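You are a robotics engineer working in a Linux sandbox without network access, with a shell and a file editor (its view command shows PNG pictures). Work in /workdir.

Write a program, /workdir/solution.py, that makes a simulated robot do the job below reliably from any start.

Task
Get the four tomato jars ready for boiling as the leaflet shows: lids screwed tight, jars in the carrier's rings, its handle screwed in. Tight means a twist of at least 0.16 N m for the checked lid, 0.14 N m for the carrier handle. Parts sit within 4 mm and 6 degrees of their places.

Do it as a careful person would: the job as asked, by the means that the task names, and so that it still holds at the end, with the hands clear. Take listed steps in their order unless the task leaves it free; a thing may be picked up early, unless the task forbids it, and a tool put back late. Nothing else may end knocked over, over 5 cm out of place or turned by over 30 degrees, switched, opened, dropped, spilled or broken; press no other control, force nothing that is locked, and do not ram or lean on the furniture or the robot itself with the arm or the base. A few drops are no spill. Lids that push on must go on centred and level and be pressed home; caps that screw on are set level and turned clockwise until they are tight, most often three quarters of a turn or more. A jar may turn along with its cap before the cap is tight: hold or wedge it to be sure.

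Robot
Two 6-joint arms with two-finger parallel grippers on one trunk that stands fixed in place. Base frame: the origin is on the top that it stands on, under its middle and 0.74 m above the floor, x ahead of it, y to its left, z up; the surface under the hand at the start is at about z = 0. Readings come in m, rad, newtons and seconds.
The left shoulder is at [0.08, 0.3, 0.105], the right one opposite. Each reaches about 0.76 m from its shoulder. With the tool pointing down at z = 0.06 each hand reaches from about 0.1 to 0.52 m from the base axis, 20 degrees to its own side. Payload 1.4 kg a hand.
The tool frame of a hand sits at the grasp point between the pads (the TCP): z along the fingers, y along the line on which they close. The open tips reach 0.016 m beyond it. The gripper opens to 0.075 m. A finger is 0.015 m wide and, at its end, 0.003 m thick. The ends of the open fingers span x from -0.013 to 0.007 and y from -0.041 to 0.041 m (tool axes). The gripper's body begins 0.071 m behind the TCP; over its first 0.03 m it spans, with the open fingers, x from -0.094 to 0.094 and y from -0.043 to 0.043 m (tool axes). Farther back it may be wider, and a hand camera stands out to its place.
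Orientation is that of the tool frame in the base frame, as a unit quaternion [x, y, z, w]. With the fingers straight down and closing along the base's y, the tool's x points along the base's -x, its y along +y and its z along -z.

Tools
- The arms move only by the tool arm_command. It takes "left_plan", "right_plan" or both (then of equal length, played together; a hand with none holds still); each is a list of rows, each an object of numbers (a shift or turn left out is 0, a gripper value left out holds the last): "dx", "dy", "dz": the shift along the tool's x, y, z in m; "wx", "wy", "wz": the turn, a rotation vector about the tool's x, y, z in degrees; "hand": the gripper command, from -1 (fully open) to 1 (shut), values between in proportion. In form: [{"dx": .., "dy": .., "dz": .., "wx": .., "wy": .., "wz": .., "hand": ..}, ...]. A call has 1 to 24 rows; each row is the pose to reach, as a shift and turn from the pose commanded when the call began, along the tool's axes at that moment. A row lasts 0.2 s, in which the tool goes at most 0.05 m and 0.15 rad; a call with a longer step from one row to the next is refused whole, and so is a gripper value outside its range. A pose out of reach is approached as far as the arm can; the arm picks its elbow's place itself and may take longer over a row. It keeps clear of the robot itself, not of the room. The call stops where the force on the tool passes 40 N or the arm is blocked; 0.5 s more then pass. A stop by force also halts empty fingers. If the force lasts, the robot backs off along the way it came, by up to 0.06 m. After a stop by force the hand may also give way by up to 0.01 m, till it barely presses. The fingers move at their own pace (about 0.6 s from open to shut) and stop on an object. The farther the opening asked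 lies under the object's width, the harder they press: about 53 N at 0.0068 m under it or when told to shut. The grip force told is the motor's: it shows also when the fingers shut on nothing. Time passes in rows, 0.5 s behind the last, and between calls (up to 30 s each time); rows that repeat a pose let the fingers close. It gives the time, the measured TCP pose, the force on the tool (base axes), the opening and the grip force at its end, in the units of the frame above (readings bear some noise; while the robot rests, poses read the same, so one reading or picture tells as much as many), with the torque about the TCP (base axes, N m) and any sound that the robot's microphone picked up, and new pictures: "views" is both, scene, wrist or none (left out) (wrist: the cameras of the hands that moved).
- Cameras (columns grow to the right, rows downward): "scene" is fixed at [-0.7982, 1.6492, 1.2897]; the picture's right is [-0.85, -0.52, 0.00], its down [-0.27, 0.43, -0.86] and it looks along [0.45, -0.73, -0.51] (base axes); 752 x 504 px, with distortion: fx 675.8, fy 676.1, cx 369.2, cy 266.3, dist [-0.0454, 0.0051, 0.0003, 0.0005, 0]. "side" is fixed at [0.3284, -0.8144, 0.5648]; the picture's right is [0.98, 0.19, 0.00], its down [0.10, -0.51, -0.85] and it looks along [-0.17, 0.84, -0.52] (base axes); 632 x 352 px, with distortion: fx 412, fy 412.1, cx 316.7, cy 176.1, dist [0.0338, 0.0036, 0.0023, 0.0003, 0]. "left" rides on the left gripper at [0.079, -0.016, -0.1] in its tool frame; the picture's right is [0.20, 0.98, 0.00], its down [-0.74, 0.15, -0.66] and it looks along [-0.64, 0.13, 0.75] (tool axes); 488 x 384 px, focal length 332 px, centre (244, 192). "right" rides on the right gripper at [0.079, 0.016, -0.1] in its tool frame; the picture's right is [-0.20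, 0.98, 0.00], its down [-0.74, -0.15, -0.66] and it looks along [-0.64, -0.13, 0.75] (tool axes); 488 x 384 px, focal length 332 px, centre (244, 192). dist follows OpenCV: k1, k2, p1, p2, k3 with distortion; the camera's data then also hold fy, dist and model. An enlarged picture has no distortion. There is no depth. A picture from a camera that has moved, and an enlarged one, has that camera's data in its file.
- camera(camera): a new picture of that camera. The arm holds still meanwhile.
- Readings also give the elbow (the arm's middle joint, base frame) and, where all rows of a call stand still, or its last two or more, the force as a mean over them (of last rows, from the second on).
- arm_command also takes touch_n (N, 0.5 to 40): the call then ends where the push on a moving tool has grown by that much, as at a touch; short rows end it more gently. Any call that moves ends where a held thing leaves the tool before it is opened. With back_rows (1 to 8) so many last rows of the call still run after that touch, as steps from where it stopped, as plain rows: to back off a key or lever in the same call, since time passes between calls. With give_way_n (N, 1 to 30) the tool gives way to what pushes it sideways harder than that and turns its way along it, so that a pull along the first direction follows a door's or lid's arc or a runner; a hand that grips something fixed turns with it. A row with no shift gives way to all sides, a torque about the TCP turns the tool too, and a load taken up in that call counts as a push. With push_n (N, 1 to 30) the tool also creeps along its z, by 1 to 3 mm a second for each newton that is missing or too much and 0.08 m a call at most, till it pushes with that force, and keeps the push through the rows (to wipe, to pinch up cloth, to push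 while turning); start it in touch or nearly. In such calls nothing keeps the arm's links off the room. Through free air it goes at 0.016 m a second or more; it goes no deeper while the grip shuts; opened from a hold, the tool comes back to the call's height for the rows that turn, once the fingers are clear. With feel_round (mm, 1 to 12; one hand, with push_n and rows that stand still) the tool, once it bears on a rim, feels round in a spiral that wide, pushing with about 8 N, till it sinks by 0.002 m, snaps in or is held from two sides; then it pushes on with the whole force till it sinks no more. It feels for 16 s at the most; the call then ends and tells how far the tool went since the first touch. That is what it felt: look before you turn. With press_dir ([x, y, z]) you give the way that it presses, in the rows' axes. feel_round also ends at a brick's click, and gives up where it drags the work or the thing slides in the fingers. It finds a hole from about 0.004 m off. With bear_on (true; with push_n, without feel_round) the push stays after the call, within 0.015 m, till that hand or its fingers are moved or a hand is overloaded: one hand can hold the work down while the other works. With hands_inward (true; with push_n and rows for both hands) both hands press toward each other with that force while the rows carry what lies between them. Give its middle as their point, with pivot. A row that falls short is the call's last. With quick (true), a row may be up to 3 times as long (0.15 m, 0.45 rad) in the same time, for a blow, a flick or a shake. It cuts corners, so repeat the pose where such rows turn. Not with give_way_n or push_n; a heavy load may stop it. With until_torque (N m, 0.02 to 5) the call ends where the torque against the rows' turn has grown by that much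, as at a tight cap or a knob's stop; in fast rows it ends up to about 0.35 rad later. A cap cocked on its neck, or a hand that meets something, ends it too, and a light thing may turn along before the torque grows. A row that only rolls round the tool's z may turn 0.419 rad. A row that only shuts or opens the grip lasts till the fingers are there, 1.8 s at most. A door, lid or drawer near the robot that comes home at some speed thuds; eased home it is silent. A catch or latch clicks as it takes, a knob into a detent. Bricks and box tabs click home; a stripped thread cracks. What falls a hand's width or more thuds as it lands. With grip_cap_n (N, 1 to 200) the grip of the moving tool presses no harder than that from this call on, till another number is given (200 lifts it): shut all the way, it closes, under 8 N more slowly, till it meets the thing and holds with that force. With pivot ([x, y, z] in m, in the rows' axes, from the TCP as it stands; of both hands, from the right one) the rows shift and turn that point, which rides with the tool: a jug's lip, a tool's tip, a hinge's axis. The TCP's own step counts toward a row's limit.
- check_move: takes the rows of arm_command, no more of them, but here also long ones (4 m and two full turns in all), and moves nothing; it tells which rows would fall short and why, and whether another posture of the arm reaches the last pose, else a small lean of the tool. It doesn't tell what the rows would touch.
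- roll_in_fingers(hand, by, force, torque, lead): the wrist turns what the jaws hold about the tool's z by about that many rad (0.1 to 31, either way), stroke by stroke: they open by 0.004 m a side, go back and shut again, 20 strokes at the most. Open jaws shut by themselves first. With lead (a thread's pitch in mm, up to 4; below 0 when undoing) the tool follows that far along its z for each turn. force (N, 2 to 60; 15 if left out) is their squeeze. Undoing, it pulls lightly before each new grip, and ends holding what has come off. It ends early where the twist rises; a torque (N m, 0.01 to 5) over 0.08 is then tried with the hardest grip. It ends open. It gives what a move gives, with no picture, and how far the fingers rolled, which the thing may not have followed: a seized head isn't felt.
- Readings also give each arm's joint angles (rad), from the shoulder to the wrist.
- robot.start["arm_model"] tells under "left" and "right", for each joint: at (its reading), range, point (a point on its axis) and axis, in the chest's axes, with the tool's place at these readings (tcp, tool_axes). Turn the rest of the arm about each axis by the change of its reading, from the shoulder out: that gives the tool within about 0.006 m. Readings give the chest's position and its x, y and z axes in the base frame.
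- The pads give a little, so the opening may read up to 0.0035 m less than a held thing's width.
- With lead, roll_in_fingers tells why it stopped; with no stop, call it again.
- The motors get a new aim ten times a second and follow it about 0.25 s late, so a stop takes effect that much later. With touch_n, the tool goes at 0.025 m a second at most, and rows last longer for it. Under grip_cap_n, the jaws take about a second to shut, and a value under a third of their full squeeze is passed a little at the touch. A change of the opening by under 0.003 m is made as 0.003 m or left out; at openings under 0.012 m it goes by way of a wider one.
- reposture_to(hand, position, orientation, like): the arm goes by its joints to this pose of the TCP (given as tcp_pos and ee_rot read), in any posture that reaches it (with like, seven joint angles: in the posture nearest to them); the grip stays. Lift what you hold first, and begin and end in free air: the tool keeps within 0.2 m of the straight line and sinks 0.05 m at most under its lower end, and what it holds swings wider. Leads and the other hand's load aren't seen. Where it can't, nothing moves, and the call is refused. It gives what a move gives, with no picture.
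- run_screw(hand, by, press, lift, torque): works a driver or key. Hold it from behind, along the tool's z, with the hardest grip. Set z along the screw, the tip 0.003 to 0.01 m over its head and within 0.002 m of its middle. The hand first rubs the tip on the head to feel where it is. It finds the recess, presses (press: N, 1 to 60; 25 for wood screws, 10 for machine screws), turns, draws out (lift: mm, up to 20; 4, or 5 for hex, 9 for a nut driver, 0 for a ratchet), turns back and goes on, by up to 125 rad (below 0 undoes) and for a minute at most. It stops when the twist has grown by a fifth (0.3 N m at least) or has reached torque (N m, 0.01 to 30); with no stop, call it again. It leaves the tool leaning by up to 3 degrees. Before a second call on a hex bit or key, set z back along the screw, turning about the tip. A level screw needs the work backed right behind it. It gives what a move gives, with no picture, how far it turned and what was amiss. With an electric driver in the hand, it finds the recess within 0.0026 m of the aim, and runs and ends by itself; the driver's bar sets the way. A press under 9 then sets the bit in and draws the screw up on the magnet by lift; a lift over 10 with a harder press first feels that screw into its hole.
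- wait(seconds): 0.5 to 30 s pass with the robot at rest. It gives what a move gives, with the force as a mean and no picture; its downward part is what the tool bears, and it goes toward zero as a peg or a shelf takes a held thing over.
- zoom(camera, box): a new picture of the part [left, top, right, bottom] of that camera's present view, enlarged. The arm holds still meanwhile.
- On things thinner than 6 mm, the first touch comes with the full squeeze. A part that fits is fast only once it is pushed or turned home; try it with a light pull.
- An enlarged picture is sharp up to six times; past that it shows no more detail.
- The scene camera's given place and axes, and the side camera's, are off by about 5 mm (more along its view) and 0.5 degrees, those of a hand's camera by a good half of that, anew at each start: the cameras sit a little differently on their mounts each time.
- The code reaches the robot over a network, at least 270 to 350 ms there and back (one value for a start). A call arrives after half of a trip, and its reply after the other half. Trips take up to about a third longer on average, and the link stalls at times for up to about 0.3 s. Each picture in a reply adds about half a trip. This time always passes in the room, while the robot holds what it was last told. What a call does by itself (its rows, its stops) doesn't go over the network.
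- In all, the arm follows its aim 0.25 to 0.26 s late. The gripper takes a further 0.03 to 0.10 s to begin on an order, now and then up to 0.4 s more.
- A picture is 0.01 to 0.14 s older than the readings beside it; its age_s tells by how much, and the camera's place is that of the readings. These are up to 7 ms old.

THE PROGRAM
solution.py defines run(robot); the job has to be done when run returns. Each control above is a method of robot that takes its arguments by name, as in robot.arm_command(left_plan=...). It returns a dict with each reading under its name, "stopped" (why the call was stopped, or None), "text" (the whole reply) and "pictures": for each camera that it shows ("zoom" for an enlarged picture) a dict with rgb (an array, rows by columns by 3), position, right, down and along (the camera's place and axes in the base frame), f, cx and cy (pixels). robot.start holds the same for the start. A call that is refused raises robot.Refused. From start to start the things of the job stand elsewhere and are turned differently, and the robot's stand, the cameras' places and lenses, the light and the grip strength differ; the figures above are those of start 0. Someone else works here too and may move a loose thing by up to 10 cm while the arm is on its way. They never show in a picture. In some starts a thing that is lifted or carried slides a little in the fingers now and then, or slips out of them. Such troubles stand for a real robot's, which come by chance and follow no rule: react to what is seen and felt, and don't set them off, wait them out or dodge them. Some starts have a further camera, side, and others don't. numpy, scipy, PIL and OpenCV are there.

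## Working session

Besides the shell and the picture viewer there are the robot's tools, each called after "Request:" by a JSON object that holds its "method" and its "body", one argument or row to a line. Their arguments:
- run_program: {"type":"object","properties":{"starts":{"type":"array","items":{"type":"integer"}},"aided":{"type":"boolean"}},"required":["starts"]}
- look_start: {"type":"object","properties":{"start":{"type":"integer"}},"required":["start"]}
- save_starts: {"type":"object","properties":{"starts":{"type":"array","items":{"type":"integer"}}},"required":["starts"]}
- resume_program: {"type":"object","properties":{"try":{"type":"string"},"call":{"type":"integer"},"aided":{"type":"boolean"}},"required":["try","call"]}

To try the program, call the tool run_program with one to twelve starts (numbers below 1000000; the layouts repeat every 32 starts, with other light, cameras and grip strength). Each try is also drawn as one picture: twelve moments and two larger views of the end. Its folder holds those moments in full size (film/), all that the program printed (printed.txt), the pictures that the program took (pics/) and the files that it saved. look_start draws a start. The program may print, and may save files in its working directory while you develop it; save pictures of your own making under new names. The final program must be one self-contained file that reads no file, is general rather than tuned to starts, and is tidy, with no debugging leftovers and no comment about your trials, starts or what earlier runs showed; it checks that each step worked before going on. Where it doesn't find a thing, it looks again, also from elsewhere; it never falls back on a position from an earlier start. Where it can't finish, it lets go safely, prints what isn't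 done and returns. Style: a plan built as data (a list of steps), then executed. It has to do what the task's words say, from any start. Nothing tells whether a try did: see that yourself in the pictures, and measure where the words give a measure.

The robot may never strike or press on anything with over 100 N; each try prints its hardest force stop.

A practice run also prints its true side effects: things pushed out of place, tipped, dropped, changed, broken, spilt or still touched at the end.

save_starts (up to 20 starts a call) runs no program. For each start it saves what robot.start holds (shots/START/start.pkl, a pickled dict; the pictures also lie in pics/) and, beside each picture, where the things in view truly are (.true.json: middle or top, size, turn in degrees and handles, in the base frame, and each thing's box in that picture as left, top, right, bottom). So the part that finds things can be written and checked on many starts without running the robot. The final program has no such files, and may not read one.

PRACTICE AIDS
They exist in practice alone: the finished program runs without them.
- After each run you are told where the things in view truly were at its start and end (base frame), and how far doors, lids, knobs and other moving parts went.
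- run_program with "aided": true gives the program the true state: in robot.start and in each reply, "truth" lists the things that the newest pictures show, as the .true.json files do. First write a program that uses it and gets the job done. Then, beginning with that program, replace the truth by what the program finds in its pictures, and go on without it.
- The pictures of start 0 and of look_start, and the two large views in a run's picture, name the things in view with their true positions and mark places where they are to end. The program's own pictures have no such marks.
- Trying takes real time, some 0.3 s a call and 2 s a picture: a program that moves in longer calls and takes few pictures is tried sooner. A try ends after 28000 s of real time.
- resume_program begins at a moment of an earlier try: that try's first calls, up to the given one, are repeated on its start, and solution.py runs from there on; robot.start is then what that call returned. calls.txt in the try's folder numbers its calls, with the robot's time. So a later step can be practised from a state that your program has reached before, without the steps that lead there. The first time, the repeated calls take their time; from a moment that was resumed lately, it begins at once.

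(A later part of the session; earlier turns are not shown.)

```bash
cd /workdir; cat dev/exp.py dev/e1.py dev/e2.py dev/e4.py dev/collect.py dev/data.py dev/vv.py dev/rec.py solution.py mont.py tools_dump2.py; ls runs; ls runs/007_start2 | head; ls start0 start0/pics shots | head -60
```

```text
"""Development only: aided experiments that can be resumed."""
import os,sys,pickle,time,traceback
from d_calib import *
from rec import *
np.set_printoptions(precision=2,suppress=True,linewidth=190)
PARK=np.array([-.9,-.6,1.7,1.45,1.57,0])
def viewposes(arm,P,dists,leans):
    az,le,d,ro=grid(np.arange(0,6.28,.26),leans,dists,np.arange(0,6.28,.26))
    return pose(P)@turn(2,az)@turn(1,np.pi-le)@pose(-d[:,None]*Z)@turn(2,ro-az)@turn(0,np.full(len(az),-.3))@inv(arm.mount)
class Lab:
    def __init__(s,robot):
        s.no=int(os.getcwd().split('start')[-1]);s.file=f'/workdir/dev/state_{s.no}.pkl';s.robot=r=Rec(robot);s.views=[]
        fresh=robot.start.get('time_s',1)==0
        s.state=dict(at={},things=r.truth) if fresh else pickle.load(open(s.file,'rb'))
        if not fresh:
            r.start=dict(robot.start,pictures=s.state['pics'])
        else: s.state['pics']={h:robot.start['pictures'][h] for h in SIDE}
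        s.arms={h:Arm(r,h) for h in SIDE};s.things=s.state['things'];s.mem={}
        if fresh: s.state['mount']={h:a.given_mount for h,a in s.arms.items()};s.calib()
        else:
            d,s.things,s.mem=s.state['at'][robot.start['time_s']]
            for h,a in s.arms.items(): a.given_mount=s.state['mount'][h];a.errors,a.aim,a.trim,a.load=d[h]
    def mark(s,name):
        s.robot.wait(seconds=.5);s.state['at'][s.robot.t]=pickle.loads(pickle.dumps(({h:(a.errors,a.aim,a.trim,a.load) for h,a in s.arms.items()},s.things,s.mem)))
        pickle.dump(s.state,open(s.file,'wb'));print('MARK',name,'call',len(s.robot.log)-1,'t',s.robot.t)
    def named(s,n): return [t for t in s.things if n in t['name']]
    def truth(s,t=None,cam='scene'):
        tr=s.robot.camera(camera=cam)['truth']
        for n in {x['name'] for x in tr}:
            old=[x for x in s.things if x['name']==n];new=[x for x in tr if x['name']==n]
            while old and new:
                _,i,j=min((norm(np.subtract(o['centre'],w['centre'])),i,j) for i,o in enumerate(old) for j,w in enumerate(new));old.pop(i).update(new.pop(j))
        return t and (t['centre'],t['yaw'],t['tilt'])
    def shapes(s,h,skip=(),low=0.0):
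        o=s.arms[OTHER[h]];c,r=arm_spheres(o.hand,o.q);S=hand_spheres(o.hand,o.width);leaf=s.named('leaflet')[0]['centre']
        out=[level(low),box(pose([leaf[0]-.0965,leaf[1],0],rot(1,.45)),[0,-.22,-.1],[.3,.22,.3]),cylinder(pose(foot(o.hand)),.065,-.1,.04),balls(np.r_[c,apply(o.T,S[:,:3])],np.r_[r,S[:,3]])]+MAST
        out+=[cylinder(pose(t['centre']),.028 if t['tilt']<10 else .05,-.05,.045 if t['tilt']<10 else .03) for t in s.named('tomato jar') if not any(t is k for k in skip)]
        return out
    def go(s,a,q,load=NOTHING,skip=(),margin=.02,upright=None):
        w=Space(a,s.shapes(a.hand,skip,.02),a.width,load).route(a.q,q,margin,upright)
        if w is None: raise Trouble('no route')
        a.follow(w)
    def shot(s,a,tag,*args):
        v=a.look(*args);s.views.append(dict(hand=a.hand,tag=tag,n=len(s.robot.log)-1,q=v.q,f=v.f,centre=v.centre,width=v.width,load=v.load,rgb=v.rgb,truth=s.robot.truth));return v
    def carrier(s):
        c=s.named('jar carrier')[0];return pose([*c['centre'][:2],0],rot(2,rad(c['yaw'])))
    def calib(s):
        for h,a in s.arms.items():
            q=a.q;q[1]-=.35;a.follow([a.q,q]);s.go(a,PARK)
        C=s.carrier();S=[]
        for h,a in s.arms.items():
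            sp=Space(a,s.shapes(h,low=.03));q,c=sp.rate(viewposes(a,C[:3,3],[.24,.3,.38],[.1,.3,.5]),.06);q=q[c>.035];ch=[]
            for k in range(8):
                d=np.min([norm((q-p)*[1,1,1,1,1,.5]) for p in ch],0) if ch else q[:,5]
                ch.append(q[np.argmax(d)])
            for p in sorted(ch,key=lambda p:-p[5]):
                s.go(a,p,margin=.03);g=sight_carrier(s.shot(a,'calib',C[:3,3],.11),C[:3,3])
                if g: S.append(g)
            s.go(a,PARK,margin=.03)
        n=len(S);C2,S=calibrate(list(s.arms.values()),S,C);print('calib',n,len(S),untwist(inv(C)@C2)[[0,1,5]]*[1e3,1e3,57],[np.degrees(a.errors[3:6]).round(1) for a in s.arms.values()])
        s.mem['C']=C2;s.mark('calib')
    def tell(s,a,name,T=None):
        r=a.reply;off='' if T is None else ' off %s'%(np.r_[(a.T-T)[:3,3]*1e3,np.degrees(Rotation.from_matrix(a.T[:3,:3]@T[:3,:3].T).as_rotvec())].round(1))
        note(name,'t',r['time_s'],'p',(a.T[:3,3]*1e3).round(1),off,'F',a.force,'M',a.torque,'w %.1f g %.0f'%(a.width*1e3,a.grip_force),r['stopped'] or '')
    def end(s):
        s.robot.save();pickle.dump(dict(views=s.views,mount=s.state['mount'],truth=s.things,errors={h:a.errors for h,a in s.arms.items()}),open('views.pkl','wb'))
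def runner(f):
    def run(robot):
        lab=Lab(robot)
        try: f(lab)
        except Exception: print(traceback.format_exc()[-700:])
        lab.end()
    return run
DOWN=turn(1,np.pi)
def tops(P,az,tilt):
    """tool at P, closing axis turned by az, tilted about it"""
    return pose(P)@turn(2,az)@turn(1,np.pi-tilt)
from exp import *
@runner
def run(L):
    a=L.arms['left'];C=L.mem['C'];rings=apply(C,RINGS);rings=rings[np.argsort(rings[:,1])]
    for k,jar in enumerate(sorted(L.named('tomato jar'),key=lambda t:t['centre'][1])):
        L.truth();J=np.array(jar['centre'])+.012*Z;R=rings[k]+(PLATE_H+.053)*Z
        sp=Space(a,L.shapes('left',[jar],.01));sp2=Space(a,L.shapes('left',[jar],.031),.066)
        az=np.arange(0,6.28,.13);best=None
        for tilt in (0,.17,.35,.52,.7):
            def ok(sp,P,up):
                T=tops(P,az,np.full(len(az),tilt));q,c=sp.rate(T,.08);q2,c2=sp.rate(pose(up*Z)@T,.08);return T,np.minimum(np.minimum(c,c2),.012)-.003*np.abs(q[:,5])
            T1,c1=ok(sp,J,.07);T2,c2=ok(sp2,R,.07)
            if min(c1.max(),c2.max())>.003: break
        G,P=T1[c1.argmax()],T2[c2.argmax()];note('jar',k,'tilt',tilt,c1.max(),c2.max())
        L.go(a,inverse('left',pose(.07*Z)@G)[0]);L.tell(a,'above',pose(.07*Z)@G);a.settle(pose(.07*Z)@G);L.shot(a,'prejar')
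        a.glide(G);a.settle(G);L.tell(a,'at',G);a.set_grip(0);L.tell(a,'shut',G);a.load=.25
        a.glide(pose(.07*Z)@G);L.tell(a,'lifted',pose(.07*Z)@G);a.settle(pose(.07*Z)@G);L.tell(a,'settled',pose(.07*Z)@G);note('  truth',L.truth(jar),'want',J+.058*Z);L.shot(a,'heldjar')
        load=np.array([[*apply(inv(G),J+z*Z),.033] for z in(-.035,-.01,.01)])
        L.go(a,inverse('left',pose(.07*Z)@P)[0],load,[jar],.015,G[2,:3]);jar['centre']=list(R)
        A=pose(.032*Z)@P;a.glide(A);L.tell(a,'over',A);a.settle(A);L.tell(a,'over',A);note('  truth',L.truth(jar),'want',R+.02*Z);L.shot(a,'jarover')
        why=a.glide(pose(-.008*Z)@P,.005,touch_n=8);L.tell(a,'down',P);note(a.reply['text'][:300] if k==0 else '');note('  truth',L.truth(jar))
        a.send(a.aim[None]);L.tell(a,'zero row',P)
        a.load=0;a.set_grip(.068);L.tell(a,'open',P);a.glide(pose(.07*Z)@P);a.set_grip(.075);note('  truth',L.truth(jar),'ring',rings[k]);L.shot(a,'jarin')
    L.go(a,PARK);L.mark('jars')
from exp import *
def extra(a):
    t=a.reply['text'];return ' | '.join(l for l in t.split('\n') if not l.startswith(('left_','right_','time_s','chest','truth','right joints','left joints')))[:420]
def about(P,ang): return pose(P)@turn(2,ang)@pose(-P)
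@runner
def run(L):
    a=L.arms['right'];L.truth();jars=sorted(L.named('tomato jar'),key=lambda t:norm(np.subtract(t['centre'],foot('right'))));lids=sorted(L.named('checked lid'),key=lambda t:t['centre'][0])
    for k,(jar,lid,push) in enumerate(zip(jars[:2],lids,(0,15))):
        L.truth();J=np.array(lid['centre'])+.011*Z;R=np.r_[jar['centre'][:2],.091+.007]
        sp=Space(a,L.shapes('right',[],.0));sp2=Space(a,L.shapes('right',[jar],.031),.066)
        az=np.arange(0,6.28,.1);n=14
        for tilt in (0,.17,.35,.52):
            T1=tops(J+.005*np.sin(tilt)*Z,az,np.full(len(az),tilt));q,c1=sp.rate(T1,.08);c1=np.minimum(np.minimum(c1,sp.rate(pose(.05*Z)@T1,.08)[1]),.005)-.001*np.abs(q[:,5])
            T2=tops(R+.005*np.sin(tilt)*Z,az,np.full(len(az),tilt));q,c=sp2.rate(T2,.05);c=np.minimum(c,sp2.rate(pose(.02*Z)@T2,.03)[1]);c2=np.min([np.roll(c,i) for i in range(n+1)],0)
            if min(c1.max(),c2.max())>.003: break
        G,P=T1[c1.argmax()],T2[c2.argmax()];note('lid',k,'tilt',tilt,c1.max(),c2.max(),'jar',jar['centre'],jar['yaw'])
        A=pose(.05*Z)@G;L.go(a,inverse('right',A)[0]);L.tell(a,'above',A)
        L.shot(a,'prelid');a.glide(G);L.tell(a,'at',G);a.settle(G);L.tell(a,'at',G);a.set_grip(0);L.tell(a,'shut',G);note('  truth',L.truth(lid))
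        a.glide(A);L.tell(a,'lifted',A);note('  truth',L.truth(lid));L.shot(a,'heldlid')
        load=np.array([[*apply(inv(G),np.array(J)-.011*Z),.03]])
        A=pose(.02*Z)@P;L.go(a,inverse('right',A)[0],load,[jar],.015);a.settle(A);L.tell(a,'over',A);note('  truth',L.truth(lid));L.shot(a,'lidover')
        L.mark('over');a.glide(pose(.012*Z)@P);a.send(np.array([a.aim]*10),push_n=6,press_dir=list(-P[2,:3]));L.tell(a,'down',P);note(extra(a));note('  truth',L.truth(lid),L.truth(jar));L.shot(a,'lidon')
        if lid['centre'][2]>.0985: raise Trouble('high')
        for s in range(7):
            S=a.T;opt=dict(push_n=push,press_dir=list(-S[2,:3])) if push else {}
            for half in range(2):
                a.play(about(R,-.1*np.arange(1,n//2+1)-half*.1*(n//2))@S,until_torque=.5,**opt);L.tell(a,f'stroke {s}',P);note('    ',extra(a));L.truth();note('  truth',lid['centre'],lid['yaw'],lid['tilt'],jar['centre'],jar['yaw'],jar['tilt'])
                if a.reply['stopped']: break
            if a.reply['stopped']: break
            a.set_grip(.064);S=a.T;turned=np.arctan2(*(P[:3,:3]@S[:3,:3].T)[[1,0],0]);h=lid['centre'][2]+.011+.005*np.sin(tilt)-P[2,3]
            a.play(pose(h*Z)@about(R,np.linspace(-turned,0,n+1))@P);a.settle(pose(h*Z)@P);a.set_grip(0);L.tell(a,'  regrip',P)
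            if a.width<.045: raise Trouble('lost')
        a.set_grip(.066);a.glide(pose(.02*Z)@a.T);a.set_grip(.075);L.shot(a,'done');note('  truth',L.truth(lid),L.truth(jar))
    L.go(a,PARK);L.mark('lids')
from exp import *
from e2 import extra,about
@runner
def run(L):
    a=L.arms['right'];L.truth();jars=sorted(L.named('tomato jar'),key=lambda t:norm(np.subtract(t['centre'],foot('right'))));jar=jars[1]
    lid=min(L.named('checked lid'),key=lambda t:norm(np.subtract(t['centre'],jar['centre'])));car=L.named('jar carrier')[0]
    R=np.r_[jar['centre'][:2],.099];sp2=Space(a,L.shapes('right',[jar],.031),.066);az=np.arange(0,6.28,.1);n=9;tilt=.3
    T2=tops(R,az,np.full(len(az),tilt));q,c=sp2.rate(T2,.02);sl=np.where(c>.003,a.reach(T2)[1],-1);c2=np.min([np.roll(sl,i) for i in range(n+1)],0);P=T2[c2.argmax()]
    L.go(a,inverse('right',pose(.03*Z)@P)[0],skip=[jar]);a.set_grip(.064)
    def tr(): L.truth();note('   rel',(lid['yaw']-jar['yaw']+180)%360-180,'jar',jar['centre'],jar['yaw'],jar['tilt'],'car',car['centre'],car['yaw'],car['tilt'])
    side=unit((about(R,-.3)@P)[:3,1]*[1,1,0])
    for push,off,tq in ((30,0,.06),(30,0,.1),(30,0,.14),(30,0,.18),(30,0,.22),(30,.006,.22),(30,.012,.22),(30,.012,.3),(30,-.012,.4)):
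        P0=about(R,-.5)@P;a.glide(P0);a.settle(P0,.002);a.set_grip(0);note('== push',push,'off',off,'tq',tq);S=a.T;o=dict(push_n=push,press_dir=list(-S[2,:3]))
        a.send(np.array([a.aim]*8),**o);S=a.T
        a.play(about(R,.1*np.arange(1,6))@S,push_n=push,press_dir=list(-S[2,:3]));tr();S=a.T;o=dict(push_n=push,press_dir=list(-S[2,:3]))
        if off: a.play(pose(np.outer(np.arange(1,7)/6,side*off))@S,**o);L.tell(a,' side',P);tr()
        A=a.aim
        if off: A=pose(side*off)@S;A[2,3]=a.T[2,3];a.aim=forward('right',a.read_joints(inverse('right',A)[0]))
        else: A=S
        a.play(about(A[:3,3],-.035*np.arange(1,24))@A,until_torque=tq,**o);L.tell(a,' stroke',P);tr()
        a.glide(pose([*(R-a.T[:3,3])])@a.T);a.set_grip(.064)
    a.glide(pose(.03*Z)@a.T);L.go(a,PARK)
from c_arm import *
from rec import *
def truth_pose(t):
    return pose(t['centre'],rot(2,rad(t['yaw']))@rot(0,rad(t['tilt'])))
def viewposes(arm,P,dists,leans):
    az,le,d,ro=grid(np.arange(0,6.28,.26),leans,dists,np.arange(0,6.28,.26))
    return pose(P)@turn(2,az)@turn(1,np.pi-le)@pose(-d[:,None]*Z)@turn(2,ro-az)@turn(0,np.full(len(az),-.3))@inv(arm.mount)
def run(robot):
    robot=Rec(robot);arms={h:Arm(robot,h) for h in SIDE};views=[];rng=np.random.default_rng(1)
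    import json
    tr=robot.start['truth'];leaf=[t for t in tr if 'leaflet' in t['name']];leaf=leaf[0]['centre'] if leaf else [.595,.127,0]
    def shapes(h):
        o=arms[OTHER[h]];c,r=arm_spheres(o.hand,o.q);S=hand_spheres(o.hand,.075)
        s=[level(0),box(pose([leaf[0]-.0965,leaf[1],0],rot(1,.45)),[0,-.22,-.1],[.3,.22,.3]),cylinder(pose(foot(o.hand)),.065,-.1,.04),balls(np.r_[c,apply(o.T,S[:,:3])],np.r_[r,S[:,3]])]+MAST
        return s+[cylinder(pose(t['centre']),.035 if t['tilt']<10 else .05,-.05,.045) for t in tr if t['name']=='tomato jar']+[level(.03)]
    def go(a,q):
        w=Space(a.hand,shapes(a.hand)).route(a.q,q,.03)
        if w is None: note('no route');return False
        a.follow(w);return True
    def shot(a,tag,*args):
        v=a.look(*args);views.append(dict(hand=a.hand,tag=tag,n=len(robot.log)-1,q=v.q,f=v.f,centre=v.centre,width=v.width,rgb=v.rgb))
    try:
        for h,a in arms.items():
            q=a.q;q[1]-=.35;a.follow([a.q,q]);go(a,np.array([-.9,-.6,1.7,1.45,1.57,0]))
        C=np.array([t for t in tr if t['name']=='jar carrier'][0]['centre'])
        for h,a in arms.items():
            for j in (-1.4,-.8,-.2,.4): go(a,np.array([j,-.52,1.55,1.43,1.05,1.8]));shot(a,'survey')
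            for j in (.45,-.15,-.75,-1.35,-1.9): go(a,np.array([j,-.73,1.79,1.45,1.25,1.95]));shot(a,'survey')
            sp=Space(h,shapes(h));q,c=sp.rate(viewposes(a,C,[.24,.3,.38],[.1,.3,.5,.7]),.06);q=q[c>.035];ch=[]
            for k in range(9):
                s=np.min([norm((q-p)*[1,1,1,1,1,.5]) for p in ch],0) if ch else q[:,5]
                ch.append(q[np.argmax(s)])
            for p in sorted(ch,key=lambda p:-p[5]):
                if go(a,p): shot(a,'calib',C,.11)
            for t in tr:
                if t['name'] in('tomato jar','checked lid','carrier handle') and (t['name']=='tomato jar')==(h=='left'):
                    P=np.array(t['centre']);q,c=sp.rate(viewposes(a,P,[.2,.24],[.15,.35,.55]),.06);q=q[c>.025]
                    for k in range(2):
                        if not len(q): note('no view',t);break
                        i=np.argmin(norm((q-a.q))+rng.uniform(0,1,len(q)))
                        if go(a,q[i]): shot(a,t['name'],P,.09 if 'handle' in t['name'] else .07)
                        cp=(forward(h,q)@a.mount)[:,:3,3];q=q[angle(cp-P,cp[i]-P)>.55]
            go(a,np.array([-.9,-.6,1.7,1.45,1.57,0]))
    except Trouble as e: print('trouble',e)
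    robot.save();pickle.dump(dict(views=views,mount={h:a.given_mount for h,a in arms.items()},truth=tr),open('views.pkl','wb'))
import sys,pickle,time,glob;sys.path[:0]=['/workdir','/workdir/src','/workdir/dev']
from d_calib import *
from mont import mont
np.set_printoptions(precision=2,suppress=True,linewidth=190)
def loadviews(run):
    D=pickle.load(open(f'/workdir/runs/{run}/views.pkl','rb'));arms={}
    for h in SIDE:
        a=Arm.__new__(Arm);a.hand=h;a.errors=ERROR_MEAN.copy();a.load=0.;a.given_mount=D['mount'][h];arms[h]=a
    V=[]
    for i,d in enumerate(D['views']):
        v=View.__new__(View);v.__dict__.update(d);v.arm=arms[d['hand']];v.load=d.get('load',0.);v.i=i;v.refresh();V.append(v)
    log=pickle.load(open(f'/workdir/runs/{run}/log.pkl','rb'))
    return arms,V,D['truth'],log
def named(tr,n): return [t for t in tr if n in t['name']]
import sys,pickle,cv2;sys.path[:0]=['..','../src']
from mont import mont
D=pickle.load(open(f'../runs/{sys.argv[1]}/views.pkl','rb'))
V=[(i,v) for i,v in enumerate(D['views']) if eval(sys.argv[2])]
mont([v['rgb'][:,:,::-1] for i,v in V],int(sys.argv[3]),sys.argv[5] if len(sys.argv)>5 else '../v/a.png',int(sys.argv[4]),[i for i,v in V])
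"""Development only: a robot wrapper that logs every call."""
import pickle,time,sys,builtins
class Rec:
    def __init__(s,robot):
        s._r=robot;s.start=robot.start;s.Refused=robot.Refused;s.log=[];s.tag='';s.truth=robot.start.get('truth');s.t=0
        s._add('start',{},robot.start,0)
    def _add(s,name,k,r,wall):
        e={a:b for a,b in r.items() if a!='pictures'}
        e['pictures']={c:{a:b for a,b in p.items() if a!='rgb'} for c,p in r.get('pictures',{}).items()}
        e.update(name=name,args=k,wall=wall,tag=s.tag,n=len(s.log));s.log.append(e)
        if r.get('truth'): s.truth=r['truth']
        s.t=r.get('time_s',s.t)
    def __getattr__(s,name):
        def f(**k):
            t=time.time()
            try: r=getattr(s._r,name)(**k)
            except s.Refused as e:
                s._add(name,k,{'refused':str(e)},0);raise
            s._add(name,k,r,time.time()-t);return r
        return f
    def save(s): pickle.dump(s.log,open('log.pkl','wb'))
_f=None
def note(*a):
    global _f
    if _f is None: _f=open('notes.txt','w',buffering=1)
    print(*a,file=_f)
import sys;sys.path[:0]=['/workdir/src','/workdir/dev']
from e4 import run
import sys,cv2,numpy as np
def mont(ims,cols,out,w=None,labels=None):
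    ims=[cv2.imread(i) if isinstance(i,str) else i for i in ims]
    if w: ims=[cv2.resize(i,(w,int(i.shape[0]*w/i.shape[1])),interpolation=cv2.INTER_AREA if w<i.shape[1] else cv2.INTER_CUBIC) for i in ims]
    H=max(i.shape[0] for i in ims);W=max(i.shape[1] for i in ims)
    rows=(len(ims)+cols-1)//cols
    o=np.zeros((rows*H,cols*W,3),np.uint8)
    for k,i in enumerate(ims):
        i=i.copy()
        if labels: cv2.putText(i,str(labels[k]),(3,14),0,0.5,(0,255,255),1,cv2.LINE_AA)
        o[k//cols*H:k//cols*H+i.shape[0],k%cols*W:k%cols*W+i.shape[1]]=i
    cv2.imwrite(out,o)
if __name__=='__main__':
    import os
    mont(sys.argv[4:],int(sys.argv[2]),sys.argv[1],int(sys.argv[3]) or None,[os.path.basename(a)[:-4] for a in sys.argv[4:]])
import json,pickle,sys,glob,os
import numpy as np
for s in range(32):
    st=pickle.load(open(f'shots/{s}/start.pkl','rb'))
    t=json.load(open(f'shots/{s}/pics/000_scene.true.json'))
    f=lambda o:'(%.2f %.2f%s)'%(o['centre'][0],o['centre'][1],'' if o['tilt']<3 else ' z%.3f t%d y%d'%(o['centre'][2],o['tilt'],o['yaw']))
    g=lambda n:' '.join(f(o) for o in t['things'] if o['name']==n)
    c=[o for o in t['things'] if o['name']=='jar carrier'][0]
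    print(s,'C',g('jar carrier'),c['yaw'],'Leaf',g('preserves leaflet'),'side',np.round(st['pictures']['side']['position'],1) if 'side' in st['pictures'] else None)
    print('   J',g('tomato jar'),'\n   L',g('checked lid'),'H',g('carrier handle'))
003_start8
004_start22
004_start24
005_start25
006_start25
007_start2
007_start29
007_start3
007_start7
008_start15
008_start22
009_start15
010_start15
011_start15
012_start15
calls.txt
film
film.png
log.pkl
notes.txt
pics
printed.txt
solution.py
views.pkl
shots:
0
1
10
11
12
13
14
15
16
17
18
19
2
20
21
22
23
24
25
26
27
28
29
3
30
31
4
5
6
7
8
9

start0:
pics

start0/pics:
000_left.json
000_left.png
000_right.json
000_right.png
000_scene.json
000_scene.png
000_side.json
000_side.png
```

View /workdir/start0/pics/000_side.png

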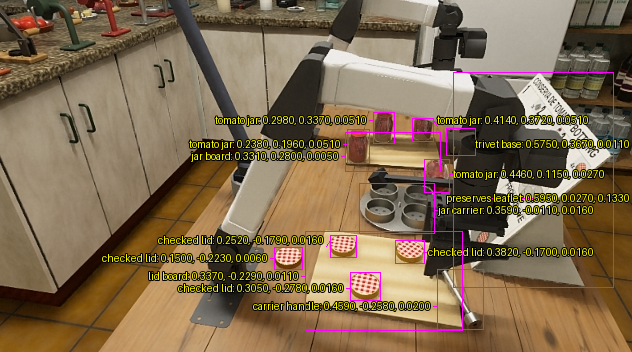

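View /workdir/start0/pics/000_scene.png

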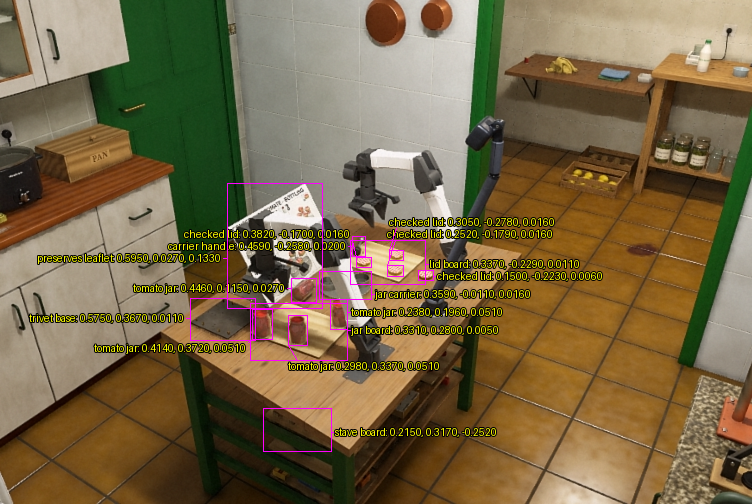

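```bash
cd /workdir; python3 tools_dump2.py | cut -c1-220
```

```text
0 C (0.36 -0.01) 177.0 Leaf (0.59 0.03) side [ 0.3 -0.8  0.6]
   J (0.30 0.34) (0.24 0.20) (0.41 0.37) (0.45 0.12 z0.027 t90 y2) 
   L (0.25 -0.18) (0.15 -0.22) (0.38 -0.17) (0.30 -0.28) H (0.46 -0.26 z0.020 t83 y-143)
1 C (0.33 0.14) -95.0 Leaf (0.60 0.11) side [ 0.  -0.7  0.4]
   J (0.21 0.42) (0.24 0.30) (0.39 0.46) (0.43 0.33) 
   L (0.32 -0.02 z0.014 t18 y-75) (0.21 -0.23) (0.43 -0.03 z0.015 t20 y87) (0.32 -0.23) H (0.31 -0.10 z0.024 t88 y128)
2 C (0.34 0.03) -90.0 Leaf (0.59 0.05) side [-0.2 -1.1  0.5]
   J (0.15 0.29 z0.027 t90 y-89) (0.34 0.12 z0.040 t67 y3) (0.35 0.34) (0.43 0.20) 
   L (0.26 -0.19) (0.15 -0.19) (0.39 -0.23) (0.39 -0.33 z0.014 t18 y87) H (0.41 -0.13 z0.019 t93 y88)
3 C (0.34 0.13) -90.0 Leaf (0.59 0.10) side [-0.8 -1.7  1. ]
   J (0.30 0.45) (0.23 0.36) (0.33 0.37) (0.41 0.37) 
   L (0.26 -0.02 z0.015 t20 y-96) (0.07 -0.12) (0.45 -0.21 z0.015 t20 y-2) (0.34 -0.17) H (0.40 -0.02 z0.020 t83 y178)
4 C (0.31 0.12) -104.0 Leaf (0.59 0.13) side [-0.9 -1.   0.8]
   J (0.31 0.54 z0.027 t90 y0) (0.22 0.34) (0.31 0.34) (0.42 0.33) 
   L (0.36 -0.07) (0.20 -0.22 z0.012 t13 y-94) (0.45 -0.07) (0.39 -0.22) H (0.46 -0.17 z0.024 t88 y96)
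5 C (0.35 0.12) -69.0 Leaf (0.59 0.13) side [-0.6 -0.7  0.5]
   J (0.21 0.48) (0.24 0.30) (0.34 0.44) (0.34 0.36) 
   L (0.24 -0.07) (0.27 -0.22) (0.36 -0.09) (0.43 -0.23 z0.014 t19 y-59) H (0.45 -0.12 z0.020 t83 y-40)
6 C (0.29 0.02) 179.0 Leaf (0.59 0.04) side [-0.3 -1.1  0.4]
   J (0.42 0.34) (0.34 0.14 z0.029 t88 y-164) (0.15 0.29 z0.028 t90 y-94) (0.31 0.28) 
   L (0.21 -0.15) (0.22 -0.24) (0.44 -0.13) (0.45 -0.30 z0.015 t20 y-14) H (0.36 -0.25 z0.024 t88 y-40)
7 C (0.32 -0.14) 171.0 Leaf (0.55 -0.12) side [-0.4  0.7  0.4]
   J (0.22 0.20) (0.12 -0.09 z0.028 t90 y-76) (0.33 0.20) (0.24 0.08) 
   L (0.16 -0.28 z0.013 t15 y122) (0.03 -0.45) (0.40 -0.32) (0.29 -0.47) H (0.38 -0.40 z0.020 t83 y-47)
8 C (0.33 0.13) -86.0 Leaf (0.59 0.13) side [-0.1  0.9  0.5]
   J (0.25 0.47) (0.21 0.36) (0.38 0.39) (0.35 0.29) 
   L (0.36 -0.22 z0.015 t20 y-111) (0.15 -0.10) (0.43 -0.02) (0.46 -0.19) H (0.33 -0.01 z0.024 t88 y79)
9 C (0.32 0.07) 178.0 Leaf (0.55 0.07) side [-0.2  0.9  0.6]
   J (0.26 0.30) (0.17 0.24) (0.35 0.48 z0.027 t90 y-175) (0.38 0.22) 
   L (0.17 -0.10) (0.07 -0.15) (0.27 -0.12) (0.25 -0.28) H (0.42 -0.26 z0.019 t93 y1)
10 C (0.37 0.01) 13.0 Leaf (0.60 0.03) side [-0.6 -0.8  0.6]
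   J (0.31 0.33) (0.21 0.24) (0.41 0.42 z0.027 t90 y-179) (0.36 0.20) 
   L (0.20 -0.12 z0.012 t13 y-94) (0.22 -0.33 z0.013 t16 y59) (0.43 -0.17) (0.33 -0.23) H (0.44 -0.27 z0.020 t83 y-100)
11 C (0.36 0.10) -179.0 Leaf (0.60 0.02) side [-0.9  1.8  0.8]
   J (0.24 0.42) (0.29 0.27) (0.35 0.38) (0.38 0.28) 
   L (0.21 -0.13 z0.014 t17 y-69) (0.22 -0.24 z0.015 t20 y7) (0.36 -0.12) (0.44 -0.23) H (0.28 -0.09 z0.020 t83 y100)
12 C (0.35 0.14) 7.0 Leaf (0.59 0.13) side [-1.  -1.   0.7]
   J (0.30 0.55 z0.027 t90 y175) (0.26 0.31) (0.42 0.45) (0.41 0.30) 
   L (0.25 -0.07) (0.11 -0.13) (0.34 -0.06) (0.36 -0.23 z0.016 t22 y-79) H (0.45 -0.16 z0.020 t83 y-20)
13 C (0.35 0.09) 74.0 Leaf (0.60 0.06) side [-0.5 -1.4  0.4]
   J (0.28 0.50 z0.027 t90 y-3) (0.30 0.27) (0.25 0.35) (0.41 0.26) 
   L (0.20 -0.15 z0.014 t17 y-91) (0.24 -0.25) (0.45 -0.08 z0.013 t16 y104) (0.37 -0.24) H (0.47 -0.23 z0.020 t83 y-36)
14 C (0.34 0.03) -90.0 Leaf (0.59 0.03) side [-0.5 -1.   0.5]
   J (0.26 0.37) (0.26 0.26) (0.39 0.23) (0.25 0.14 z0.028 t90 y152) 
   L (0.45 -0.33 z0.014 t20 y104) (0.26 -0.23) (0.42 -0.13) (0.35 -0.22) H (0.37 -0.33 z0.020 t83 y-76)
15 C (0.28 0.07) 99.0 Leaf (0.59 0.08) side [ 0.4 -0.8  0.5]
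   J (0.22 0.40) (0.28 0.23) (0.22 0.31) (0.42 0.26) 
   L (0.31 -0.19) (0.23 -0.18) (0.42 -0.10) (0.44 -0.24) H (0.37 -0.23 z0.019 t93 y-146)
16 C (0.38 0.14) -4.0 Leaf (0.59 0.13) side [0.3 1.  0.5]
   J (0.21 0.40) (0.27 0.30) (0.34 0.54 z0.028 t90 y4) (0.35 0.32) 
   L (0.27 -0.01 z0.013 t17 y-161) (0.21 -0.16) (0.41 -0.02 z0.015 t20 y148) (0.35 -0.18) H (0.20 -0.03 z0.014 t88 y-122)
17 C (0.29 -0.09) 171.0 Leaf (0.60 -0.07) side [ 0.4 -1.3  0.4]
   J (0.23 0.23) (0.23 0.10) (0.38 0.21) (0.34 0.09) 
   L (0.24 -0.27) (0.21 -0.37) (0.42 -0.29) (0.45 -0.43) H (0.38 -0.40 z0.024 t88 y11)
18 C (0.28 0.14) -168.0 Leaf (0.59 0.13) side [0.1 1.  0.4]
   J (0.22 0.42) (0.25 0.31) (0.42 0.45) (0.42 0.32) 
   L (0.25 -0.09) (0.19 -0.18 z0.013 t15 y-25) (0.34 -0.09) (0.47 -0.14 z0.013 t17 y-96) H (0.44 -0.23 z0.019 t93 y-6)
19 C (0.25 -0.09) -21.0 Leaf (0.58 -0.07) side [-0.3 -1.2  0.5]
   J (0.22 0.21) (0.34 0.13) (0.38 0.24) (0.44 0.08) 
   L (0.21 -0.28) (0.14 -0.41) (0.30 -0.42) (0.43 -0.40) H (0.31 -0.30 z0.024 t88 y-161)
20 C (0.24 -0.10) -84.0 Leaf (0.59 -0.10) side [ 1.3 -0.6  0.7]
   J (0.23 0.24) (0.15 0.03 z0.027 t90 y132) (0.34 0.34 z0.027 t90 y0) (0.34 0.20) 
   L (0.20 -0.27 z0.014 t18 y-20) (0.28 -0.42) (0.33 -0.29) (0.43 -0.41) H (0.42 -0.26 z0.019 t93 y159)
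21 C (0.32 0.05) -93.0 Leaf (0.59 0.04) side [-0.4  0.6  0.5]
   J (0.21 0.28) (0.13 0.14 z0.028 t90 y-107) (0.43 0.31) (0.36 0.25) 
   L (0.34 -0.22) (0.21 -0.33 z0.013 t16 y110) (0.30 -0.14) (0.46 -0.28 z0.013 t17 y-152) H (0.38 -0.12 z0.019 t93 y145)
22 C (0.26 0.03) 15.0 Leaf (0.59 0.01) side [-0.4 -1.   0.6]
   J (0.30 0.33) (0.21 0.37) (0.42 0.32) (0.38 0.21) 
   L (0.40 -0.33) (0.22 -0.25) (0.20 -0.17) (0.41 -0.17) H (0.38 -0.26 z0.024 t88 y1)
23 C (0.33 -0.01) -97.0 Leaf (0.59 -0.01) side [-0.6 -0.9  0.5]
   J (0.31 0.28) (0.31 0.15) (0.43 0.31) (0.42 0.15) 
   L (0.45 -0.33) (0.28 -0.31) (0.24 -0.19) (0.35 -0.38 z0.014 t19 y89) H (0.45 -0.20 z0.019 t93 y75)
24 C (0.24 0.15) -86.0 Leaf  side [-0.4 -0.9  0.7]
   J (0.23 0.46) (0.23 0.38) (0.36 0.47) (0.41 0.32) 
   L (0.29 -0.05) (0.15 -0.10) (0.39 -0.05) (0.34 -0.23) H (0.47 -0.21 z0.015 t89 y-31)
25 C (0.28 0.12) 55.0 Leaf (0.59 0.13) side [-0.6 -0.9  0.4]
   J (0.30 0.42) (0.26 0.32) (0.41 0.46) (0.40 0.33) 
   L (0.23 -0.06) (0.15 -0.18) (0.45 -0.09) (0.37 -0.09) H (0.45 -0.21 z0.019 t93 y-42)
26 C (0.26 0.07) -83.0 Leaf (0.55 0.08) side [-0.3  1.2  0.5]
   J (0.25 0.40) (0.25 0.29) (0.39 0.42) (0.36 0.28) 
   L (0.20 -0.09) (0.16 -0.24 z0.013 t17 y91) (0.34 -0.12) (0.33 -0.27 z0.015 t21 y18) H (0.42 -0.21 z0.020 t83 y-61)
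27 C (0.24 0.12) 176.0 Leaf (0.59 0.15) side [-0.7 -0.8  0.4]
   J (0.26 0.54 z0.027 t90 y-177) (0.21 0.35) (0.42 0.42) (0.39 0.31) 
   L (0.22 -0.06) (0.06 -0.11) (0.35 -0.12) (0.37 -0.21) H (0.43 -0.02 z0.019 t93 y58)
28 C (0.30 0.14) 167.0 Leaf (0.60 0.15) side [-0.5  1.1  0.5]
   J (0.30 0.47) (0.24 0.33) (0.40 0.45) (0.39 0.34) 
   L (0.20 -0.02 z0.012 t13 y-3) (0.16 -0.16) (0.43 -0.23 z0.014 t18 y-77) (0.34 -0.01 z0.013 t17 y99) H (0.34 -0.14 z0.024 t88 y101)
29 C (0.24 0.10) -87.0 Leaf (0.59 0.10) side [-0.4 -0.9  0.7]
   J (0.14 0.34 z0.028 t90 y89) (0.34 0.38) (0.44 0.55 z0.027 t90 y-3) (0.36 0.21 z0.028 t90 y178) 
   L (0.25 -0.07) (0.22 -0.21 z0.015 t20 y-97) (0.43 -0.13 z0.017 t3 y-121) (0.30 -0.18) H (0.43 -0.22 z0.019 t93 y-35)
30 C (0.34 0.03) -90.0 Leaf (0.59 0.03) side [ 0.  -0.8  0.3]
   J (0.22 0.32) (0.20 0.19) (0.36 0.43 z0.028 t90 y-3) (0.38 0.26) 
   L (0.26 -0.12 z0.014 t18 y170) (0.21 -0.23 z0.014 t18 y-37) (0.35 -0.18) (0.41 -0.28) H (0.42 -0.14 z0.020 t83 y-169)
31 C (0.38 0.02) 93.0 Leaf (0.59 0.03) side [-0.6 -0.8  0.6]
   J (0.30 0.33) (0.28 0.11 z0.027 t90 y158) (0.43 0.35) (0.39 0.19) 
   L (0.23 -0.13) (0.23 -0.28) (0.44 -0.13 z0.015 t20 y-56) (0.39 -0.29) H (0.34 -0.18 z0.024 t88 y92)
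```

```bash
cd /workdir/dev; python3 vv.py 007_start2 "v['tag']=='survey'" 5 390; python3 vv.py 007_start2 "v['tag'] in ('tomato jar','checked lid','carrier handle')" 5 390 ../v/b.png
```

```text
(no output)
```

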